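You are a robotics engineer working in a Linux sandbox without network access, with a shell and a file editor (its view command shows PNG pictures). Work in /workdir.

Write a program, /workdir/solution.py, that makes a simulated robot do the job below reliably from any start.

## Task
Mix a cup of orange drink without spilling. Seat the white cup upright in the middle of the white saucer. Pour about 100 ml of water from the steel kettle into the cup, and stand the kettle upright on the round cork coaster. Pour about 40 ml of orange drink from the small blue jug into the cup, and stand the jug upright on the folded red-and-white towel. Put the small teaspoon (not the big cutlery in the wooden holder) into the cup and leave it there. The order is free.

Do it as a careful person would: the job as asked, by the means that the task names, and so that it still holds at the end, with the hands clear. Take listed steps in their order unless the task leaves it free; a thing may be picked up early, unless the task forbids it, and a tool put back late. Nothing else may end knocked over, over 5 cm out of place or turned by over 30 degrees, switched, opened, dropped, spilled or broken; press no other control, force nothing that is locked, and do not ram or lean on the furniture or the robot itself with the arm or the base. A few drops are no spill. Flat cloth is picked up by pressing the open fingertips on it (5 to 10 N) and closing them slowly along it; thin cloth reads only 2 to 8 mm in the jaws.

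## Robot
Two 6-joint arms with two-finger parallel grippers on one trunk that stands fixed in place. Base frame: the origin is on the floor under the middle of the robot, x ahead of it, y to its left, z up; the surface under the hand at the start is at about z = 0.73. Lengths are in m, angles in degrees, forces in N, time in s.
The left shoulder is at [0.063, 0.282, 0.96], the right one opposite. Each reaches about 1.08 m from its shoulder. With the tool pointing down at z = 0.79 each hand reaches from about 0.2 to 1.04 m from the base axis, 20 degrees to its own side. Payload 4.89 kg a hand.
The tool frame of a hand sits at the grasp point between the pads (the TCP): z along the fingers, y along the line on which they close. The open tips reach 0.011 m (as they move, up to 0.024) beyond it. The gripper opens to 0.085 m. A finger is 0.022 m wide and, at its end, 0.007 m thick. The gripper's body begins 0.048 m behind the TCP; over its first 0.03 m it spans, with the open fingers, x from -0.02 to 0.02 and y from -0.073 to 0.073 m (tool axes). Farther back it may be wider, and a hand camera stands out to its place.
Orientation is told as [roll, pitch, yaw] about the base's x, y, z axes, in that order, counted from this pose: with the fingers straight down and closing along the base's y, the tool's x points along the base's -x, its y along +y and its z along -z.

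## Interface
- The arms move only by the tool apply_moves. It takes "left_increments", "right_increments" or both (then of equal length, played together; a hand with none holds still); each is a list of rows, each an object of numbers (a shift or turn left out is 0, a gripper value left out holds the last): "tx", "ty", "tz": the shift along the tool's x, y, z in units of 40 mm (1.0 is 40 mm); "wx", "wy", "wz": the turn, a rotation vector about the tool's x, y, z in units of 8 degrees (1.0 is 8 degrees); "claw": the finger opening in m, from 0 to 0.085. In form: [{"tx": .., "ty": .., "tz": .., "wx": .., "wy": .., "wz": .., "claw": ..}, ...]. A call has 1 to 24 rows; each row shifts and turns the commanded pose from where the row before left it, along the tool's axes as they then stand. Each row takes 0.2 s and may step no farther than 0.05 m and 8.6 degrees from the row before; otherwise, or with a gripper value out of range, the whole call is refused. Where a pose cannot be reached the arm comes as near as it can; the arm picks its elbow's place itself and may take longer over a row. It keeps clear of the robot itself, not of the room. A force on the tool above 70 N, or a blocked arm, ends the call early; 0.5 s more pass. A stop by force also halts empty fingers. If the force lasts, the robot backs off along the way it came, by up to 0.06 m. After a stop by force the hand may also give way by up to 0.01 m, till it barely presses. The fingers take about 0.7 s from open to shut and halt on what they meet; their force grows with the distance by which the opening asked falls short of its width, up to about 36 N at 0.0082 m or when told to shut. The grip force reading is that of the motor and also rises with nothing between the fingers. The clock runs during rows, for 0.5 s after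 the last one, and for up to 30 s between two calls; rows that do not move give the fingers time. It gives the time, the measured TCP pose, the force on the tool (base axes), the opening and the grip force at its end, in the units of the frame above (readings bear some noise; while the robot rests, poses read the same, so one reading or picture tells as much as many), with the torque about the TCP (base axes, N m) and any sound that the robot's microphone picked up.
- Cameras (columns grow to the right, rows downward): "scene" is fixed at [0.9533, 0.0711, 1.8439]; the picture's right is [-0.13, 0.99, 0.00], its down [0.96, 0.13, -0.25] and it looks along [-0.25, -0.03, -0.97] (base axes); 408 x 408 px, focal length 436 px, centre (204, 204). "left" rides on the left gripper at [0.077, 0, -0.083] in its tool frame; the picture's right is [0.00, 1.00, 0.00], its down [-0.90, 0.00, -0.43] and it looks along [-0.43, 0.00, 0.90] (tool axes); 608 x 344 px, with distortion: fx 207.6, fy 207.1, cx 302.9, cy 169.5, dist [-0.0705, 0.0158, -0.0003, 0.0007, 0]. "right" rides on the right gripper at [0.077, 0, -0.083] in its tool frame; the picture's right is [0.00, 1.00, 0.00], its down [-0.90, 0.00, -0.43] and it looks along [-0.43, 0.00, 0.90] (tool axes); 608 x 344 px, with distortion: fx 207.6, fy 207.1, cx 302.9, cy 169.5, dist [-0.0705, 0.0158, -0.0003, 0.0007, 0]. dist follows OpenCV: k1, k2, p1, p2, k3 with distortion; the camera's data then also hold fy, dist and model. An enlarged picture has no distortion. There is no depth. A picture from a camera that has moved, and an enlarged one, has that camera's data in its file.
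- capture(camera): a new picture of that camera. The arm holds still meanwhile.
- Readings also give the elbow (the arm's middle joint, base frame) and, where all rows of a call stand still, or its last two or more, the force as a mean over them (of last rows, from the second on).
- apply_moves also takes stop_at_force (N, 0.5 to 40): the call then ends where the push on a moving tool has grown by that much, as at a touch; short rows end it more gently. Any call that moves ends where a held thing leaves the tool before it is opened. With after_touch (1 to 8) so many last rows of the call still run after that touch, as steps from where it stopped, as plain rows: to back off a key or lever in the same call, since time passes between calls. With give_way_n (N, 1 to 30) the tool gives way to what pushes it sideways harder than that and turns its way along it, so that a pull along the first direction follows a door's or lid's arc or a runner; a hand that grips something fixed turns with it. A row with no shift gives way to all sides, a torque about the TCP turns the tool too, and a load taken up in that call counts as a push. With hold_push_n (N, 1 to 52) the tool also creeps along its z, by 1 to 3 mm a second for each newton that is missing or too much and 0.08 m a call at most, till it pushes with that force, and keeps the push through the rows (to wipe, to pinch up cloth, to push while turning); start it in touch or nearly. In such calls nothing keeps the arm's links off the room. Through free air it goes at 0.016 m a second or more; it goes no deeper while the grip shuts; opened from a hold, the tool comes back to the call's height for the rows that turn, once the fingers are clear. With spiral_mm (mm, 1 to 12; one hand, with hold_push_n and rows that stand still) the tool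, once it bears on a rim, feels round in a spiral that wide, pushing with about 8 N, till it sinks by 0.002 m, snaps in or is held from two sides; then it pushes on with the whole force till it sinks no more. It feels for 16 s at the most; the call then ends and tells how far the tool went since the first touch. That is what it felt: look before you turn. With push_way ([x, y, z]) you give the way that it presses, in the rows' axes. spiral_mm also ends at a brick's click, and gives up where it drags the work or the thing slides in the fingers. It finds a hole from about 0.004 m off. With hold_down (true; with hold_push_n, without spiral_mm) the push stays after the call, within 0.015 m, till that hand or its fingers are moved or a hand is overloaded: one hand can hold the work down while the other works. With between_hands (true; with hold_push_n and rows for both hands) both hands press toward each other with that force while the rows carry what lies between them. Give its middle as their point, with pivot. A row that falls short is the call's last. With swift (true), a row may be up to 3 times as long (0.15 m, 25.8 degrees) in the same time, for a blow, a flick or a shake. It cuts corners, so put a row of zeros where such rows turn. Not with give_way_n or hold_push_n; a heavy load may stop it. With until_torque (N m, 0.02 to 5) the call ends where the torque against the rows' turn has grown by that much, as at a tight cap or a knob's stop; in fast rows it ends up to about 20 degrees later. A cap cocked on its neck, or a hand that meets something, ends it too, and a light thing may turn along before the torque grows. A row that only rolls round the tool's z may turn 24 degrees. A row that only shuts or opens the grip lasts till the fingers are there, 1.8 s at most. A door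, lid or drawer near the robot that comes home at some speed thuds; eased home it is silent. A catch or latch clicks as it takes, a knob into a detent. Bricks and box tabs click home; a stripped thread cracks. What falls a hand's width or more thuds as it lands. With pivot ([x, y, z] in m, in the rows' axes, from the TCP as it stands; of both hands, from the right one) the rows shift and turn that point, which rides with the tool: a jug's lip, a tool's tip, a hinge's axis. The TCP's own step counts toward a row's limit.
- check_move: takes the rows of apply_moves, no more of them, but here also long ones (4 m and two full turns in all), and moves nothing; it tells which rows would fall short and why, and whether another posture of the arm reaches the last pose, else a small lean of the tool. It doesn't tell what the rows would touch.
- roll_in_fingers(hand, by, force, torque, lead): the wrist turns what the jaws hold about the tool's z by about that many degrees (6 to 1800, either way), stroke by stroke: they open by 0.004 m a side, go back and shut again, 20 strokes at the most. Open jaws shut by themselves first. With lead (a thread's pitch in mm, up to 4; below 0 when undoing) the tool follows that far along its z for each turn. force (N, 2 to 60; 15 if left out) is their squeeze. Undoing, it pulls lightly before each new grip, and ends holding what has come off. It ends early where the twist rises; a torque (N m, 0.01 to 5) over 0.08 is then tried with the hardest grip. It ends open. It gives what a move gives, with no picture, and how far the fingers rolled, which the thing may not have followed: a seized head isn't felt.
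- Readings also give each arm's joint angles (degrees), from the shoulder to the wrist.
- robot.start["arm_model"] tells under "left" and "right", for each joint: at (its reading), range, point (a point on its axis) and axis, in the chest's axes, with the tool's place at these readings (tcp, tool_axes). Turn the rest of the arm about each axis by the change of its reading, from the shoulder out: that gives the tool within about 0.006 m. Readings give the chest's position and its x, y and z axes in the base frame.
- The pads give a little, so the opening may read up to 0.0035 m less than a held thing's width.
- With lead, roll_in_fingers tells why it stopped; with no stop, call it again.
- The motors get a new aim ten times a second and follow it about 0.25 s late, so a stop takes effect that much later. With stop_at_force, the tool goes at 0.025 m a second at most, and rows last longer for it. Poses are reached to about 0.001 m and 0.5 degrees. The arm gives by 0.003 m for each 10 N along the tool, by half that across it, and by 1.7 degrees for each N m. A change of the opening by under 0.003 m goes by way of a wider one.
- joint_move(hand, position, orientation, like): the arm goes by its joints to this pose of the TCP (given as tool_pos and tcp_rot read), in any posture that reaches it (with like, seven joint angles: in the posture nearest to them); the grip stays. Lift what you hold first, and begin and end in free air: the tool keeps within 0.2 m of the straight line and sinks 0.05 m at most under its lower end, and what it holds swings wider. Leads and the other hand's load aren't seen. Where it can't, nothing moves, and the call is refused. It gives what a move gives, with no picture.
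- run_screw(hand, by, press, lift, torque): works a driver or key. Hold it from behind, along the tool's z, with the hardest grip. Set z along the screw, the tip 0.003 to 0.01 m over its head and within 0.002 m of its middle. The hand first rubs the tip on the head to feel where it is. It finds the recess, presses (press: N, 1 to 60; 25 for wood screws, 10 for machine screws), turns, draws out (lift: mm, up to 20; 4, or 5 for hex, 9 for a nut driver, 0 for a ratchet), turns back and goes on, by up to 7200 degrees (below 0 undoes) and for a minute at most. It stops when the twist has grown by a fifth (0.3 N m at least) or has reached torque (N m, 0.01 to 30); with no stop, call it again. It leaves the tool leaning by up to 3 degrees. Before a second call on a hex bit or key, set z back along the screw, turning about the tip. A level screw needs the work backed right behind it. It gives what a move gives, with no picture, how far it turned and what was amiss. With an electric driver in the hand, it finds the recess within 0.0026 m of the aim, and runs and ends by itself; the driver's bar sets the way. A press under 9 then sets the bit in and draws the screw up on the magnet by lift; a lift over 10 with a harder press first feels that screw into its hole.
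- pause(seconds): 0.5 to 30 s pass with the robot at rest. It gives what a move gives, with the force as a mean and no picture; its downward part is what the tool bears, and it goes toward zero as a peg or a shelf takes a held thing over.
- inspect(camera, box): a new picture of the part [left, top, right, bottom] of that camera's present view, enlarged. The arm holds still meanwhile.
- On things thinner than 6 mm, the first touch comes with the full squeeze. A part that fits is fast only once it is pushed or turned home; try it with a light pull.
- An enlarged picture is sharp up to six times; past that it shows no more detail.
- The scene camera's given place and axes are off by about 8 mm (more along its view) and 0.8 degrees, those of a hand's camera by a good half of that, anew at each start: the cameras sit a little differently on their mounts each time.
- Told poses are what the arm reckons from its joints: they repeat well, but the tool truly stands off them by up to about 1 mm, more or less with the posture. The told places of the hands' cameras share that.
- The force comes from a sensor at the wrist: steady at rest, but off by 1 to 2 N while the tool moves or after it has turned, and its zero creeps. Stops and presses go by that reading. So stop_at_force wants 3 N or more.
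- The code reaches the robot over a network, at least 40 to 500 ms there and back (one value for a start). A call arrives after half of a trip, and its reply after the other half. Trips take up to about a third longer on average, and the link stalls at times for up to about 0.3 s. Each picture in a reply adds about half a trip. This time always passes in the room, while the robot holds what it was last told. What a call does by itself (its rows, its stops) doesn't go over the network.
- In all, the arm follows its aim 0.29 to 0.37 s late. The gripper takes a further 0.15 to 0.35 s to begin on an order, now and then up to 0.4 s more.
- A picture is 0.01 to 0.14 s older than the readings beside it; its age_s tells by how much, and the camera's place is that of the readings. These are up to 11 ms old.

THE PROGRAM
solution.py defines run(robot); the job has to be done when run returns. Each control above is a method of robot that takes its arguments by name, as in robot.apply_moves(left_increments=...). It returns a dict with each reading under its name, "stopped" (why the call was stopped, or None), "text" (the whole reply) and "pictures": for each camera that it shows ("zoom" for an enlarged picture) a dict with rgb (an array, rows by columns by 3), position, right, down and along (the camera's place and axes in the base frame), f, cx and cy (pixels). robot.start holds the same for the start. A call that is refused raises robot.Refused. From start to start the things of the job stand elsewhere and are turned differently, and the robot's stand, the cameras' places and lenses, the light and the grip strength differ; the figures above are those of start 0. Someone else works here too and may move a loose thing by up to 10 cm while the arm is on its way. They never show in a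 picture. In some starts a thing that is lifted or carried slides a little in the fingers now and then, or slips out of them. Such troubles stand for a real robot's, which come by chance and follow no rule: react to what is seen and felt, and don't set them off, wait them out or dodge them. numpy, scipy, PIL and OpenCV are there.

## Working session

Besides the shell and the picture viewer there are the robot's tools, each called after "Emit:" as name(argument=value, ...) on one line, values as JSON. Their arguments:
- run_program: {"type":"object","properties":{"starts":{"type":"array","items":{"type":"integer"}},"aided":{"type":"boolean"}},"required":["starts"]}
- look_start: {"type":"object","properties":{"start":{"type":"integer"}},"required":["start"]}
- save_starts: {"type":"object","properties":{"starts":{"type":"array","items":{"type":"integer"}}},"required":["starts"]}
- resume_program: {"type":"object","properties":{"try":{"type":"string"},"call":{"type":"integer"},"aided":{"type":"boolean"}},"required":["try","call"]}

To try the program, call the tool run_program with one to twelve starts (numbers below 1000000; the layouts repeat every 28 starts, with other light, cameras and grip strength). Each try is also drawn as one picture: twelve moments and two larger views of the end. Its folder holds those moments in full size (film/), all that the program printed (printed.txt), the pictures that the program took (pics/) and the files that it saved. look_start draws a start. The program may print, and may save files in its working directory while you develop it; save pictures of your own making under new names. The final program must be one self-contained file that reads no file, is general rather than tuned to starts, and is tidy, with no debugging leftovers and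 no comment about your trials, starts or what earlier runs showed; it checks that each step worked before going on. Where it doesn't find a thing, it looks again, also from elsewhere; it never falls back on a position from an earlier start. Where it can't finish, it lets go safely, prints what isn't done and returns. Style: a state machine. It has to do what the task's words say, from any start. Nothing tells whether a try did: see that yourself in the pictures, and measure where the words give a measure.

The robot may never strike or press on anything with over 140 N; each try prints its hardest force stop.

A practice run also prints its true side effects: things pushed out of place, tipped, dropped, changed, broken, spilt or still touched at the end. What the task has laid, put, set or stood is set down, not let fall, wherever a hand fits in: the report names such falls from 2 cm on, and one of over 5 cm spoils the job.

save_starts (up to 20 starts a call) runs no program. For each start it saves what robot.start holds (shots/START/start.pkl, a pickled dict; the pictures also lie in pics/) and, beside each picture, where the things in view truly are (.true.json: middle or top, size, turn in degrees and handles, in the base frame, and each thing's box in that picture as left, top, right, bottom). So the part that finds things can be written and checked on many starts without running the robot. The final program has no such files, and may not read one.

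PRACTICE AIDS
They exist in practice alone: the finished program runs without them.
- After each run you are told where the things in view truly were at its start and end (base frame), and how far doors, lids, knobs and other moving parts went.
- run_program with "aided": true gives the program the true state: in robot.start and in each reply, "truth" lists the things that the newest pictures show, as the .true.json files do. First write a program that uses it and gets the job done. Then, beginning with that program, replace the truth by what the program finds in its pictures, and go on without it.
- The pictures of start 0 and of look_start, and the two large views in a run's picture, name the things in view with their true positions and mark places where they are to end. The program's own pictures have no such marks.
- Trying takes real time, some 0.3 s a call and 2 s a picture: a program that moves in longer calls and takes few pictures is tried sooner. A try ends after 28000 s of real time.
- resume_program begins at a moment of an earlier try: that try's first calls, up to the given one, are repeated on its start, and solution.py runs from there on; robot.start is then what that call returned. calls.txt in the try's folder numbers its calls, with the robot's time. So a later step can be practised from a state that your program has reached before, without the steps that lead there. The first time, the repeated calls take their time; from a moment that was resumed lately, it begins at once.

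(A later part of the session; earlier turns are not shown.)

View /workdir/my/m.png

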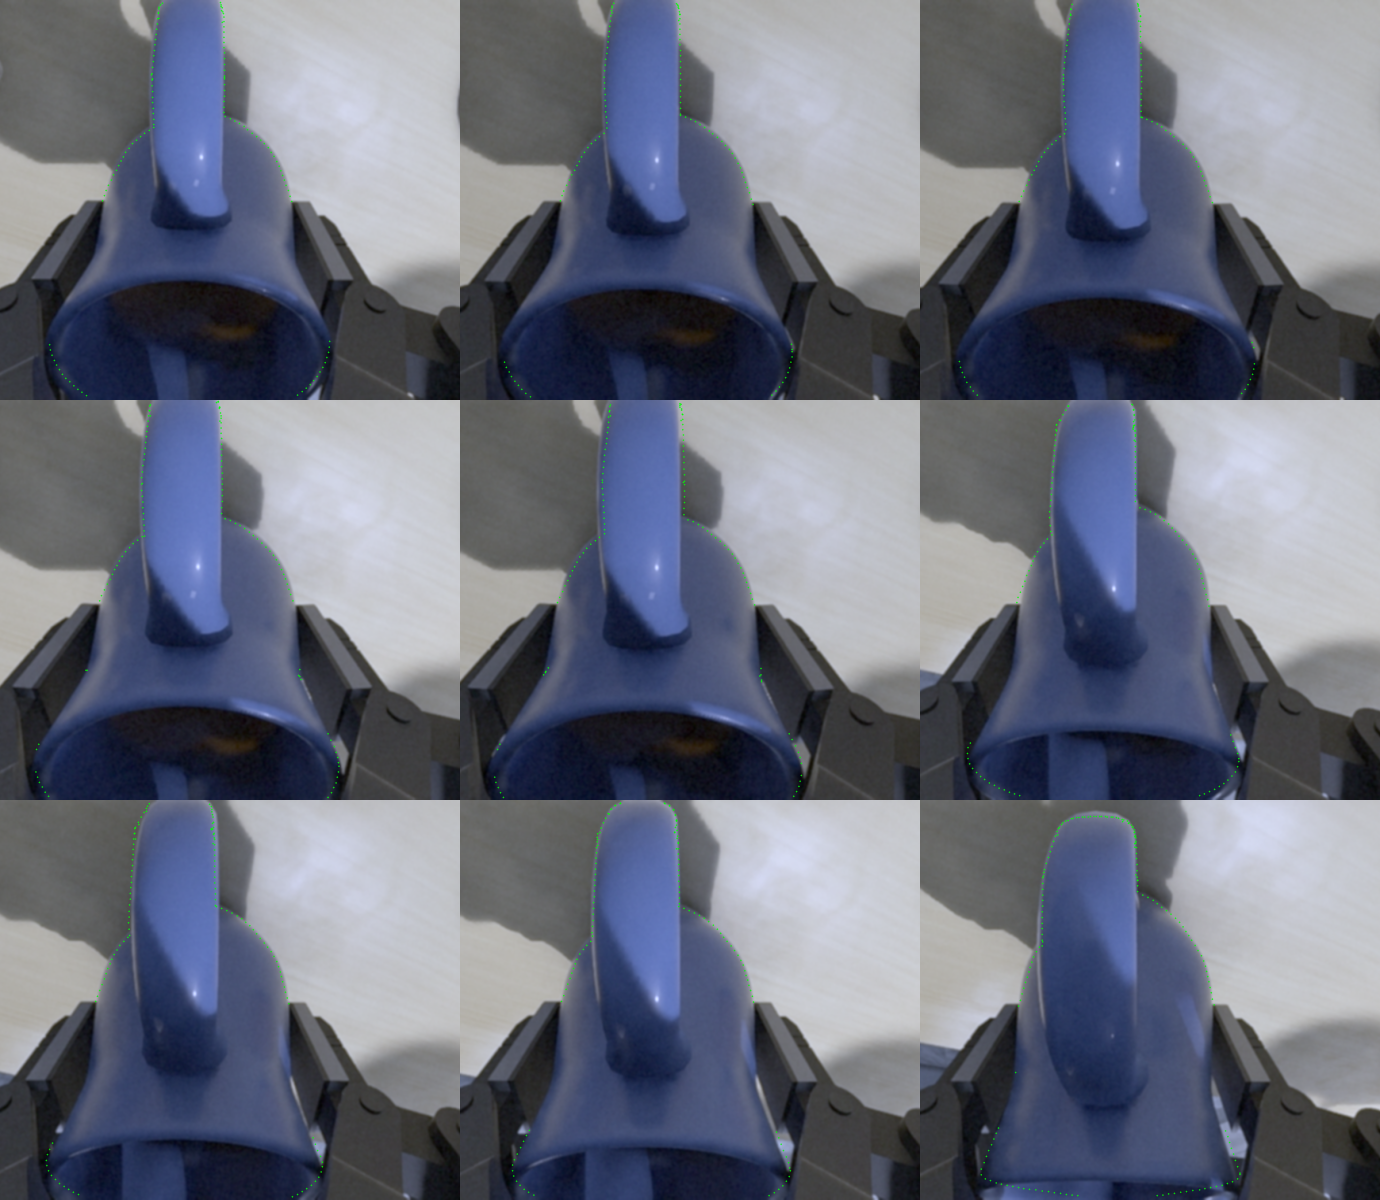

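```bash
cd /workdir; wc -l src/*.py; cat src/10_head.py src/20_things.py src/30_sight.py
```

```text
  157 src/10_head.py
  199 src/20_things.py
  278 src/30_sight.py
  229 src/40_arm.py
  122 src/50_room.py
  169 src/60_eyes.py
  151 src/70_plans.py
  180 src/80_hands.py
  192 src/90_job.py
 1677 total
"""Mix a cup of orange drink: cup on saucer, drink and water into it, teaspoon in.

The hand cameras find each thing by fitting its shape to the pictures. One hand pours while
the other watches the level in the cup. The job runs as a state machine (see Job, at the end).
Lengths are in metres, angles in degrees, volumes in millilitres; poses are 4 x 4 matrices.
"""
import itertools
import math
import time
import warnings
from collections import Counter
from contextlib import contextmanager, suppress
from typing import NamedTuple

import cv2
import numpy as np
from scipy.optimize import least_squares
from scipy.spatial.transform import Rotation

warnings.filterwarnings("ignore", message="Gimbal lock")

DRINK_ML = 40.0
WATER_ML = 100.0


class Trouble(Exception):
    """A step did not work out."""


def first(options, complaint):
    for option in options:
        return option
    raise Trouble(complaint)


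# ---------------------------------------------------------------- geometry

X, Y, Z = np.eye(3)
TOOL_DOWN = np.diag([-1.0, 1.0, -1.0])


def heading(degrees):
    a = np.radians(degrees)
    return np.stack([np.cos(a), np.sin(a), np.zeros_like(a)], axis=-1)


def bearing(vector):
    return math.degrees(math.atan2(vector[1], vector[0]))


def wrap(degrees):
    return (degrees + 180.0) % 360.0 - 180.0


def unit(vector):
    return vector / np.linalg.norm(vector, axis=-1, keepdims=True)


def pose_of(place, axes=np.eye(3)):
    pose = np.eye(4)
    pose[:3, :3], pose[:3, 3] = axes, place
    return pose


def turn(axis, degrees):
    return pose_of((0, 0, 0), Rotation.from_rotvec(axis * degrees, degrees=True).as_matrix())


def turn_about(point, axis, degrees):
    return pose_of(point) @ turn(axis, degrees) @ pose_of(-point)


def nudge(step):
    """The pose of a shift (first three numbers) and a rotation vector (last three)."""
    return pose_of(step[:3], Rotation.from_rotvec(step[3:], degrees=True).as_matrix())


def standing(place, yaw):
    return pose_of(place) @ turn(Z, yaw)


def pointing(place, z, x):
    """The pose at a place with its z along z and its x as near to x as may be."""
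    z = unit(np.asarray(z, float))
    x = unit(x - z * (x @ z))
    return pose_of(place, np.column_stack([x, np.cross(z, x), z]))


def yaw_of(pose):
    return bearing(pose[:3, 1]) - 90.0


def tilt_of(pose):
    return math.degrees(math.acos(min(1.0, pose[2, 2])))


def carried(pose, points):
    return points @ pose[:3, :3].T + pose[:3, 3]


def apart(a, b):
    """The distance and the angle between two poses, or two stacks of them."""
    trace = np.einsum("...ij,...ij->...", a[..., :3, :3], b[..., :3, :3])
    angle = np.degrees(np.arccos(np.clip((trace - 1) / 2, -1, 1)))
    return np.linalg.norm(a[..., :3, 3] - b[..., :3, 3], axis=-1), angle


def flat_distance(a, b):
    return float(np.linalg.norm(a[:2, 3] - b[:2, 3]))


def between(a, b, shares):
    shares = np.atleast_1d(shares)[:, None]
    spin = Rotation.from_matrix(b[:3, :3] @ a[:3, :3].T).as_rotvec()
    poses = np.tile(np.eye(4), (len(shares), 1, 1))
    poses[:, :3, :3] = Rotation.from_rotvec(shares * spin).as_matrix() @ a[:3, :3]
    poses[:, :3, 3] = a[:3, 3] + shares * (b[:3, 3] - a[:3, 3])
    return poses


def line(*poses):
    """A dense path of straight legs through these poses."""
    path = [poses[0][None]]
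    for a, b in zip(poses, poses[1:]):
        distance, angle = apart(a, b)
        count = max(1, math.ceil(distance / 0.015), math.ceil(angle / 4))
        path.append(between(a, b, np.arange(1, count + 1) / count))
    return np.concatenate(path)


def raised(pose, height):
    return pose_of(Z * height) @ pose


def backed(pose, distance):
    return pose @ pose_of(-Z * distance)


def rings(profile, count):
    """Points round the z axis for each (radius, height) of a profile."""
    around = heading(np.arange(count) * 360.0 / count)
    return np.concatenate([around * radius + Z * height for radius, height in profile])


def balls(points, radius):
    points = np.asarray(points, float)
    return np.column_stack([points, np.full(len(points), radius)])


def ball_gaps(a, b):
    """For each ball of a (in any array), the gap to the nearest of the list of balls b."""
    squares = (a[..., :3] ** 2).sum(-1)[..., None] + (b[:, :3] ** 2).sum(-1) - 2 * a[..., :3] @ b[:, :3].T
    return (np.sqrt(np.maximum(squares, 0)) - b[:, 3]).min(-1) - a[..., 3]


def carried_balls(pose, spheres):
    return np.column_stack([carried(pose, spheres[:, :3]), spheres[:, 3]])

# ---------------------------------------------------------------- the things

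TABLE = 0.73
OPEN = 0.085


def tube(*sections):
    """Convex links of a handle in the xz plane, from (x, z, width, thickness) in millimetres."""
    sections = np.array(sections) / 1000
    centres = sections[:, [0]] * X + sections[:, [1]] * Z
    across = np.cross(unit(np.gradient(centres, axis=0)), Y)
    around = heading(np.arange(16) * 22.5)[:, :2].T[..., None]
    cos, sin = np.sign(around) * np.abs(around) ** 0.7
    cuts = [centre + cos * Y * width / 2 + sin * way * thickness / 2
            for centre, way, (width, thickness) in zip(centres, across, sections[:, 2:])]
    return [np.concatenate(pair) for pair in zip(cuts, cuts[1:])]


def lathe(*profile):
    """A round convex part, from (radius, height) in millimetres."""
    return rings(np.array(profile) / 1000, 60)


def block(half, bottom, top):
    return np.array(list(itertools.product((-half, half), (-half, half), (bottom, top)))) / 1000


class Grasp(NamedTuple):
    """A tool pose in the frame of a thing that it carries, and how the hand comes to it.

    sag is how far the tool must turn about its z, once shut, before the thing follows.
    """
    pose: np.ndarray
    opening: float
    standoff: float
    flipped: bool = False
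    sag: float = 0.0

    def approach(self, pose):
        """Where the open hand waits, and where it shuts, with the thing at a pose."""
        shut = pose @ self.pose @ turn(Z, -self.sag)
        return backed(shut, self.standoff), shut


class Thing:
    """A kind of thing, in a frame under its axis with x toward its handle, and where it is.

    parts: the convex parts that show its material, at about the height level;
    columns: upright cylinders (x, radius, top) that cover it where it stands;
    bulk: balls that cover it in a hand; widths: what the grip reads when it holds it;
    seat: the height at which it bears another thing; press: the push (N) that shows it is set down;
    lift: how high it is carried; hover: how high it is held to see the support below it;
    play: how it may shift and turn in the fingers; leeway: how far off its support's middle it may stand.
    """

    yaws, lift, hover, least_score, least_share = range(0, 360, 6), 0.035, 0.035, 0.4, 0.42

    def __init__(self, support=None):
        self.support = support
        self.pose = None
        self.held = False

    @property
    def place(self):
        return self.pose[:3, 3]

    @property
    def goal(self):
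        """The place on its support where it is to stand."""
        return self.support.place + Z * self.support.seat

    @property
    def near_parts(self):
        """The parts by which it is known from close by."""
        return self.parts

    def pinches(self):
        """Grasps with which it can be turned on the spot."""
        return self.grasps()


class Pouring(NamedTuple):
    """The tilts of a pour, and how it is led."""
    first: float        # at which the vessel comes to the cup
    dry: float          # up to which surely nothing runs
    flowing: float      # near which it begins to run
    last: float         # beyond which too much would run
    reach: float        # that the hand must be able to give, with the play in the grip
    step: float         # by which it is tilted between two looks
    top_rate: float     # millilitres a second at which it is tilted no further
    watch_angle: float  # between the stream and the best line of sight


class Cup(Thing):
    name, material, level, press, widths = "cup", "white", 0.062, 4.0, (0.0025, 0.014)
    leeway = 0.007
    parts = [lathe((46.4, 63), (45, 64))] + tube(
        (44, 54, 7.5, 7), (56, 58, 7.5, 7), (68, 53, 7.5, 7), (72, 44, 7.5, 7), (67, 30, 7.5, 7))
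    columns = [(0, 0.047, 0.064), (0.06, 0.016, 0.062)]
    bulk = np.concatenate([balls(rings([(0.028, 0.046), (0.016, 0.018)], 6), 0.02), [(0.06, 0, 0.042, 0.018)]])
    inside = np.array([(23, 5.5), (30.5, 11), (35.5, 20), (38.4, 30), (40, 40), (41.2, 50), (42.3, 63)]) / 1000

    def grasps(self):
        """Pinches of the wall, along its slope."""
        return [Grasp(pointing(0.043 * heading(azimuth) + 0.054 * Z, -Z - 0.12 * heading(azimuth),
                               heading(azimuth + side)), 0.035, 0.06)
                for azimuth in range(60, 301, 30) for side in (90, -90)]


class Saucer(Thing):
    name, material, level, yaws, seat = "saucer", "white", 0.019, (0,), 0.005
    parts = [lathe((35, 0), (73.3, 19), (72, 20.5))]
    columns = [(0, 0.074, 0.022)]


class Coaster(Thing):
    name, material, level, yaws, seat = "coaster", "cork", 0.006, (0,), 0.006
    parts = [lathe((50, 0), (50, 6))]
    columns = [(0, 0.05, 0.006)]


class Towel(Thing):
    name, material, level, yaws, seat = "towel", "cloth", 0.014, range(0, 90, 6), 0.016
    least_score, least_share = 0.3, 0.2
    parts = [block(77, 10, 14)]
    columns = [(0, 0.105, 0.017)]


class Holder(Thing):
    name, material, level, yaws = "cutlery holder", "timber", 0.05, range(0, 90, 10)
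    parts = [block(42, 0, 92)]
    columns = [(0, 0.075, 0.16)]


class Jug(Thing):
    name, material, level, press, widths = "jug", "blue", 0.08, 5.0, (0.055, 0.078)
    parts = [lathe((26, 0), (33.5, 18), (37, 35), (36, 55), (29.5, 80)),
             np.concatenate([lathe((29.5, 80), (31.7, 99)), [(-0.038, 0.003, 0.1), (-0.038, -0.003, 0.1)]])
             ] + tube((31, 83, 13, 7), (46, 89, 13, 7), (61, 86, 13, 7), (71, 75, 13, 7),
                      (72.5, 64, 13, 7), (67.5, 49, 13, 7), (55, 35, 13, 7), (39, 27, 13, 7))
    columns = [(0, 0.039, 0.1), (0.058, 0.018, 0.095)]
    bulk = np.concatenate([balls(rings([(0.019, 0.012), (0.02, 0.088)], 6), 0.013),
                           [(0, 0, 0.04, 0.038), (0.055, 0, 0.07, 0.022), (0.05, 0, 0.04, 0.016)]])
    lip = np.array([-0.039, 0, 0.1])
    play, leeway = (0.003, 0.0005, 0.003, 0.5, 4, 0.5), 0.03
    pouring = Pouring(first=18, dry=46, flowing=57, last=72, reach=74, step=2.3, top_rate=12, watch_angle=90)

    def grasps(self):
        """From above, across the belly, with the camera over the handle."""
        return [Grasp(pointing(0.065 * Z, -Z - lean * X, X), OPEN, 0.085) for lean in (0.32, 0.16)]

    def pinches(self):
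        return [Grasp(pointing(0.068 * Z, -Z, side * X), OPEN, 0.085) for side in (1, -1)]


class Kettle(Thing):
    name, material, level, press, widths = "kettle", "black", 0.19, 12.0, (0.018, 0.048)
    parts = [lathe((49.5, 195), (33, 199))] + tube(
        (52, 188, 48, 31), (83, 188, 42, 32), (117, 182, 38, 26), (137, 170, 36, 24),
        (145, 152, 33, 25), (147, 114, 31, 26), (143, 79, 31, 27), (131, 52, 31, 28), (110, 35, 31, 30))
    columns = [(0, 0.088, 0.1), (-0.008, 0.074, 0.205), (0.095, 0.028, 0.205), (0.137, 0.025, 0.195)]
    bulk = np.concatenate([
        balls(rings([(0.074, 0.014)], 14), 0.015), balls(rings([(0.052, 0.05)], 8), 0.034),
        [(0, 0, 0.1, 0.078), (0, 0, 0.148, 0.062), (0.09, 0, 0.185, 0.026), (0.135, 0, 0.168, 0.022),
         (0.147, 0, 0.12, 0.02), (0.142, 0, 0.075, 0.02), (0.118, 0, 0.042, 0.022)]])
    lip = np.array([-0.079, 0, 0.187])
    play, leeway = (0.003, 0.003, 0.003, 4, 4, 4), 0.022
    pouring = Pouring(first=20, dry=48, flowing=64, last=73, reach=90, step=1.1, top_rate=18, watch_angle=50)
    lift, hover = 0.06, 0.14
    near_parts = parts[1:]

    def grasps(self):
        """Level from the side, one finger through the handle: a pinch cannot hold it upright."""
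        return [Grasp(pointing((0.147, 0.022 * side, 0.145), side * Y, Z) @ turn(Z, 8 * side),
                      0.06, 0.09, flipped=True, sag=8 * side) for side in (1, -1)]

    def pinches(self):
        """Across the top of the handle, behind the switch, the most upright first."""
        options = []
        for lean, roll, side in itertools.product((0, 20, -15, 40, -30, 60), (0, 12, -12, 24, -24, 36, -36), (1, -1)):
            axes = turn(Y, lean) @ turn(X, roll) @ pointing((0, 0, 0), -Z, side * X)
            bar = pose_of((0.134, 0, 0.173) if lean >= 0 else (0.125, 0, 0.178))
            options.append((abs(roll) + abs(lean) / 3, Grasp(backed(bar @ axes, 0.004), 0.075, 0.07)))
        return [grasp for _, grasp in sorted(options, key=lambda option: option[0])]


class Spoon(Thing):
    """Its x runs toward the bowl."""
    name, material, level, press, widths = "teaspoon", "steel", 0.008, 3.0, (0.002, 0.014)
    parts = [lathe((7, 2), (14.5, 11)) * [1.6, 1, 1] + X * 0.047] + tube(
        (-70, 2, 8.5, 2), (-45, 4, 8, 2), (15, 13, 4.5, 2), (25, 12, 5, 2))
    columns = [(0.047, 0.024, 0.014), (0.01, 0.014, 0.014), (-0.02, 0.014, 0.01), (-0.055, 0.016, 0.006)]
    bulk = balls([(0.055, 0, 0.008), (0.035, 0, 0.008), (0, 0, 0.01)], 0.014)
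    tip = np.array([0.07, 0, 0.009])

    def grasps(self):
        """From above, near the end of the handle."""
        return [Grasp(pointing((-0.042, 0, 0.025), -Z, side * X), 0.028, 0.08) for side in (1, -1)]

# ---------------------------------------------------------------- sight

CELL = 0.003
FIXED = (0, 0, 0, 0, 0, 0)                  # how far a fit may shift and turn a pose
ON_TABLE = (0.02, 0.02, 0, 0, 0, 15)
NEARBY = (0.004, 0.004, 0, 0, 0, 0)
ON_MOUNT = (0.003, 0.003, 0.007, 0.35, 0.35, 0.35)


def ramp(values, zero, one):
    return np.clip((values - zero) / (one - zero), 0, 1).astype(np.float32)


def closed(image, size):
    return cv2.morphologyEx(image, cv2.MORPH_CLOSE, np.ones((size, size)))


def wood_colour(picture):
    """The colour of the lit table, which fills most of the picture."""
    pixels = picture["rgb"].reshape(-1, 3) + 1.0
    tint = np.log(pixels[:, [0, 2]] / pixels[:, [1]])
    wood = tint[:, 0] - tint[:, 1] >= np.percentile(tint[:, 0] - tint[:, 1], 40)
    for _ in range(3):
        usual = np.median(tint[wood], axis=0)
        wood = np.abs(tint - usual).max(1) < 0.08
    return np.exp([usual[0], 0, usual[1]]) * np.percentile(pixels[wood, 1], 75)


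class View:
    """A picture without distortion, its camera, and its colours as against the table's."""

    def __init__(self, picture, mount_error, wood):
        axes = np.column_stack([picture["right"], picture["down"], picture["along"]])
        self.told = pose_of(picture["position"], Rotation.from_matrix(axes).as_matrix())
        self.camera = self.told @ mount_error
        self.focal, self.centre = picture["f"], np.array([picture["cx"], picture["cy"]]) - 0.5
        self.colour = cv2.GaussianBlur((picture["rgb"] / wood).astype(np.float32), (0, 0), 0.8)
        red, green, blue = np.log(cv2.GaussianBlur(self.colour, (0, 0), 0.8) + 0.01).transpose(2, 0, 1)
        self.redness, self.blueness, self.light = red - green, blue - green, (red + green + blue) / 3
        self.hidden = np.zeros(self.light.shape, np.uint8)

    def hide(self, spheres):
        """Leave out of account what these balls cover."""
        ahead = (spheres[:, :3] - self.camera[:3, 3]) @ self.camera[:3, 2] > spheres[:, 3] + 0.03
        for *centre, radius in spheres[ahead]:
            facing = pointing(centre, centre - self.camera[:3, 3], self.camera[:3, 0])
            self.hide_hull(carried(facing, rings([(radius, 0)], 12)))

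    def hide_thing(self, thing):
        if thing.held:
            self.hide(carried_balls(thing.pose, thing.bulk))
        else:
            for x, radius, top in thing.columns:
                self.hide_hull(carried(thing.pose, rings([(radius, 0), (radius, top)], 16) + X * x))

    def hide_hull(self, points):
        pixels = np.clip(self.project(points), -5000, 5000).astype(np.int32)
        cv2.fillConvexPoly(self.hidden, cv2.convexHull(pixels), 1)

    def project(self, points, camera=None):
        camera = self.camera if camera is None else camera
        local = (points - camera[:3, 3]) @ camera[:3, :3]
        return self.centre + self.focal * local[..., :2] / np.maximum(local[..., 2:], 1e-3)

    def scale(self, point):
        """Pixels to the metre at a point."""
        return self.focal / max(0.05, (point - self.camera[:3, 3]) @ self.camera[:3, 2])

    def sample(self, image, pixels):
        """An image's values at a grid of pixels; NaN where they are hidden or off the picture."""
        image = image.copy()
        image[self.hidden > 0] = np.nan
        return cv2.remap(image, pixels.astype(np.float32), None, cv2.INTER_LINEAR, borderValue=(np.nan,) * 3)

    def likeness(self, material):
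        """From 0 to 1 for each pixel: how much it looks like a material."""
        red, blue, light = self.redness, self.blueness, self.light
        if material == "white":
            return ramp(np.hypot(red + 0.125, blue - 0.355), 0.26, 0.14) * ramp(light, -2.0, -1.6)
        if material == "blue":
            glaze = ramp(blue - red, 0.55, 0.70) * ramp(light, -2.6, -2.2)
            return closed(np.maximum(glaze, ramp(blue, -0.25, -0.45)), 7)
        if material == "cork":
            red, blue = (cv2.GaussianBlur(tint, (0, 0), 1.5) for tint in (red, blue))
            return ramp(np.hypot(red - 0.18, blue + 0.06), 0.15, 0.08)
        if material == "cloth":
            return closed(ramp(red, 0.3, 0.6) * ramp(blue, 0.05, 0.15), 31)
        if material == "timber":
            return closed(ramp(np.hypot(red - 0.125, blue + 0.3), 0.19, 0.12), 7)
        if material == "black":
            return ramp(light, -1.1, -1.7)
        return ramp(blue - red, 0.1, 0.3)

    def contrast(self, material):
        """An image that drops where the outline of a material is crossed outward."""
        if material in ("white", "blue"):
            return (self.colour[..., 2] - self.colour[..., 1]) * 4
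        if material == "steel":
            return (self.blueness - self.redness) * 2
        if material == "black":
            return -np.log(self.colour.mean(2) + 0.1)
        return self.likeness(material)


def stencil(thing, yaw, eye):
    """Weights for a plan of likeness: the thing's shape as seen from an eye, less a band."""
    shapes = []
    for part in thing.parts:
        rays = carried(turn(Z, yaw), part) - eye
        shapes.append((eye + rays * (thing.level - eye[2]) / rays[:, 2:])[:, :2] / CELL)
    half = math.ceil(np.abs(np.concatenate(shapes)).max()) + 6
    inside = np.zeros((2 * half + 1,) * 2, np.uint8)
    for shape in shapes:
        cv2.fillConvexPoly(inside, cv2.convexHull(((shape + half) * 16).astype(np.int32)), 1, shift=4)
    band = cv2.dilate(inside, cv2.getStructuringElement(cv2.MORPH_ELLIPSE, (11, 11)))
    band -= cv2.dilate(inside, np.ones((3, 3)))
    return (inside / inside.sum() - 1.3 * band / band.sum()).astype(np.float32)


def search(thing, view, low, high):
    """The upright pose between two corners where the thing matches best, and its score."""
    likeness = view.likeness(thing.material)
    eye = Z * (view.camera[2, 3] - TABLE)
    for _ in range(2):
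        stencils = [stencil(thing, yaw, eye) for yaw in thing.yaws]
        margin = max(len(weights) for weights in stencils) // 2
        xs, ys = (a + CELL * np.arange(-margin, (b - a) / CELL + margin + 1) for a, b in zip(low, high))
        plane = np.stack([*np.meshgrid(xs, ys), np.full((len(ys), len(xs)), TABLE + thing.level)], axis=-1)
        plan = np.nan_to_num(view.sample(likeness, view.project(plane)), nan=0.3)
        score, pose = -np.inf, None
        for yaw, weights in zip(thing.yaws, stencils):
            cut = margin - len(weights) // 2
            scores = cv2.matchTemplate(plan[cut:len(ys) - cut, cut:len(xs) - cut], weights, cv2.TM_CCORR)
            _, top, _, (i, j) = cv2.minMaxLoc(scores)
            if top > score:
                score, pose = top, standing((xs[i + margin], ys[j + margin], TABLE), yaw)
        eye = view.camera[:3, 3] - pose[:3, 3]
        low, high = pose[:2, 3] - 0.04, pose[:2, 3] + 0.04
    return score, pose


def outline(view, parts, pose):
    """Points of the parts (in their own frame) on their outline in a view, and its normals."""
    mask = np.zeros(view.light.shape, np.uint8)
    points, normals = [], []
    for part in parts:
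        pixels = np.clip(view.project(carried(pose, part)), -5000, 5000).astype(np.float32)
        hull = cv2.convexHull(pixels, returnPoints=False)[:, 0]
        cv2.fillConvexPoly(mask, (pixels[hull] * 16).astype(np.int32), 1, shift=4)
        ahead = np.roll(hull, -1)
        sides = pixels[ahead] - pixels[hull]
        marks = np.concatenate([[0], np.cumsum(np.linalg.norm(sides, axis=1))])
        at = np.interp(np.arange(0, marks[-1], 0.003 * view.scale(pose[:3, 3])), marks, np.arange(len(marks)))
        side, share = at.astype(int), at[:, None] % 1
        points.append(part[hull[side]] * (1 - share) + part[ahead[side]] * share)
        normals.append(unit(sides[side])[:, ::-1] * [1, -1])
    points, normals = np.concatenate(points), np.concatenate(normals)
    beyond = view.project(carried(pose, points)) + 2.5 * normals
    free = view.sample(mask.astype(np.float32), beyond[None])[0] < 0.5
    return points[free], normals[free]


def edges(view, image, pixels, normals, span):
    """Where the image drops most along each normal, within span pixels, and by how much."""
    steps = np.arange(-math.ceil(span) - 2, math.ceil(span) + 2.1, 0.5)
    profile = view.sample(image, pixels[:, None] + steps[:, None] * normals[:, None])
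    drop = np.nan_to_num(profile[:, :-4] - profile[:, 4:])
    peak = 1 + (drop * (1 - 0.4 * np.abs(steps[2:-2]) / span))[:, 1:-1].argmax(1)
    before, top, after = (drop[np.arange(len(drop)), peak + k] for k in (-1, 0, 1))
    offset = steps[peak + 2] + np.clip(0.25 * (after - before) / np.maximum(2 * top - before - after, 1e-6), -0.5, 0.5)
    return pixels + offset[:, None] * normals, top


def fit(thing, views, pose, freedom=ON_TABLE, mount_freedom=FIXED, pivot=(0, 0, 0),
        spans=(0.010, 0.005, 0.003), parts=None):
    """Lay a thing's outline on the edges in the views.

    Gives its pose, the error of the camera's mount, and the share of the outline that fits.
    """
    sigmas = np.array([*freedom, *mount_freedom], float)
    images = [view.contrast(thing.material) for view in views]

    def state(values):
        steps = np.zeros(12)
        steps[sigmas > 0] = values * sigmas[sigmas > 0]
        return pose @ pose_of(pivot) @ nudge(steps[:6]) @ pose_of(np.negative(pivot)), nudge(steps[6:])

    def misses(values):
        """Distances from the outline to the edges, in millimetres."""
        now, mount = state(values)
        return np.concatenate([
            ((view.project(carried(now, points), view.camera @ mount) - found) * normals).sum(1)
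            * 1000 / view.scale(now[:3, 3]) for view, points, normals, found in matches])

    values = np.zeros((sigmas > 0).sum())
    for span in spans:
        now, mount = state(values)
        matches, count = [], 0
        for view, image in zip(views, images):
            shifted = view.camera @ np.linalg.inv(view.camera @ mount) @ now
            points, normals = outline(view, parts or thing.parts, shifted)
            if len(points):
                pixels = view.project(carried(shifted, points))
                found, drop = edges(view, image, pixels, normals, max(2.0, span * view.scale(now[:3, 3])))
                clear = drop > 0.08
                matches.append((view, points[clear], normals[clear], found[clear]))
                count += len(points)
        if sum(len(match[1]) for match in matches) < 12:
            return pose, np.eye(4), 0.0
        soft = span * 250
        values = least_squares(lambda v: np.concatenate([soft * np.arctan(misses(v) / soft), v]), values).x
    return (*state(values), float((np.abs(misses(values)) < 1.2).sum() / count))


def far_edge(view):
    """The x at which the table ends and the wall begins, or None."""
    xs, ys = np.arange(0.8, 1.5, CELL), np.arange(-0.3, 0.5, 0.01)
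    plane = np.stack([*np.meshgrid(xs, ys), np.full((len(ys), len(xs)), TABLE)], axis=-1)
    wood = view.sample(ramp(view.blueness, 0.25, 0.15), view.project(plane))
    drop = np.nan_to_num(wood[:, :-6] - wood[:, 6:]).mean(0)
    return xs[drop.argmax() + 3] if drop.max() > 0.2 else None


def fit_rim(view, pose, span):
    """The upright cup pose, within span, whose rim lies on the edges; and how well it does."""
    around = heading(np.arange(0, 360, 5.0))
    bands = around * np.array([0.0415, 0.0431, 0.0455, 0.0471])[:, None, None] + 0.0633 * Z
    place = pose[:3, 3]
    for reach, step in ((span, 0.0012), (0.0012, 0.0003)):
        steps = np.arange(-reach, reach + step / 2, step)
        places = place + np.array([(x, y, 0) for x in steps for y in steps])
        light = view.sample(view.light, view.project(places[:, None] + bands.reshape(-1, 3)))
        light = light.reshape(len(places), 2, 2, -1)
        scores = np.nan_to_num(np.minimum(np.abs(light[:, :, 0] - light[:, :, 1]) / 0.1, 1), nan=0.3).mean((1, 2))
        place = places[scores.argmax()]
    return pose_of(place, pose[:3, :3]), float(scores.max())


def in_plain_sight(eye, points):
    """For points inside the cup, and an eye, in its frame: whether the rim lets it see them."""
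    crossing = points + (eye - points) * (0.064 - points[..., 2:]) / (eye[2] - points[..., 2:])
    return np.hypot(crossing[..., 0], crossing[..., 1]) < 0.040


def liquid_volume(view, pose, least):
    """Millilitres in the cup, from the line at which its far wall changes tint; None if there is none.

    The drink is much redder than the wall; thinned with water it is faintly bluer.
    """
    heights = np.arange(Cup.inside[0, 1], 0.059, 0.0002)
    radii = np.interp(heights, Cup.inside[:, 1], Cup.inside[:, 0])
    volumes = np.cumsum(np.pi * radii ** 2) * 0.0002 * 1e6
    eye = carried(np.linalg.inv(pose), view.camera[:3, 3])
    around = heading(bearing(-eye) + np.arange(-70, 71, 2.0))
    shore = around * radii[:, None, None] + Z * heights[:, None, None]
    tint = np.clip(view.redness - view.blueness, -0.9, 0.5)
    steps = np.mean([view.sample(tint, view.project(carried(pose, shore - offset * around)))
                     - view.sample(tint, view.project(carried(pose, shore + offset * around)))
                     for offset in (0.0005, 0.0011, 0.0017, 0.0023)], axis=0)
    seen = in_plain_sight(eye, shore - 0.002 * around) & np.isfinite(steps) & (volumes[:, None] >= least)
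    steps = np.array([np.median(row[ok]) if ok.sum() >= 15 else 0.0 for row, ok in zip(steps, seen)])
    if steps.max() < 0.15:
        steps = -steps * (volumes > 20)
    if steps.max() < 0.02:
        return None
    crest = np.maximum(steps - 0.8 * steps.max(), 0) * (np.abs(heights - heights[steps.argmax()]) < 0.002)
    return float(crest @ volumes / crest.sum())


def handle_shows(before, after, pose):
    """Whether a handle leans over the cup's rim in the second of two like views, and not in the first."""
    slope = np.linspace(0, 0.026, 14)[:, None, None]
    points = carried(pose, heading(np.arange(0, 360, 1.5)) * (0.048 + slope) + Z * (0.068 + slope))
    change = np.abs(np.subtract(*(view.sample(np.log(view.colour + 0.05), view.project(points))
                                  for view in (before, after)))).max(-1)
    streaks = np.median(np.nan_to_num(change), axis=0)
    return (streaks - np.maximum(np.roll(streaks, 10), np.roll(streaks, -10))).max() > 0.2
```

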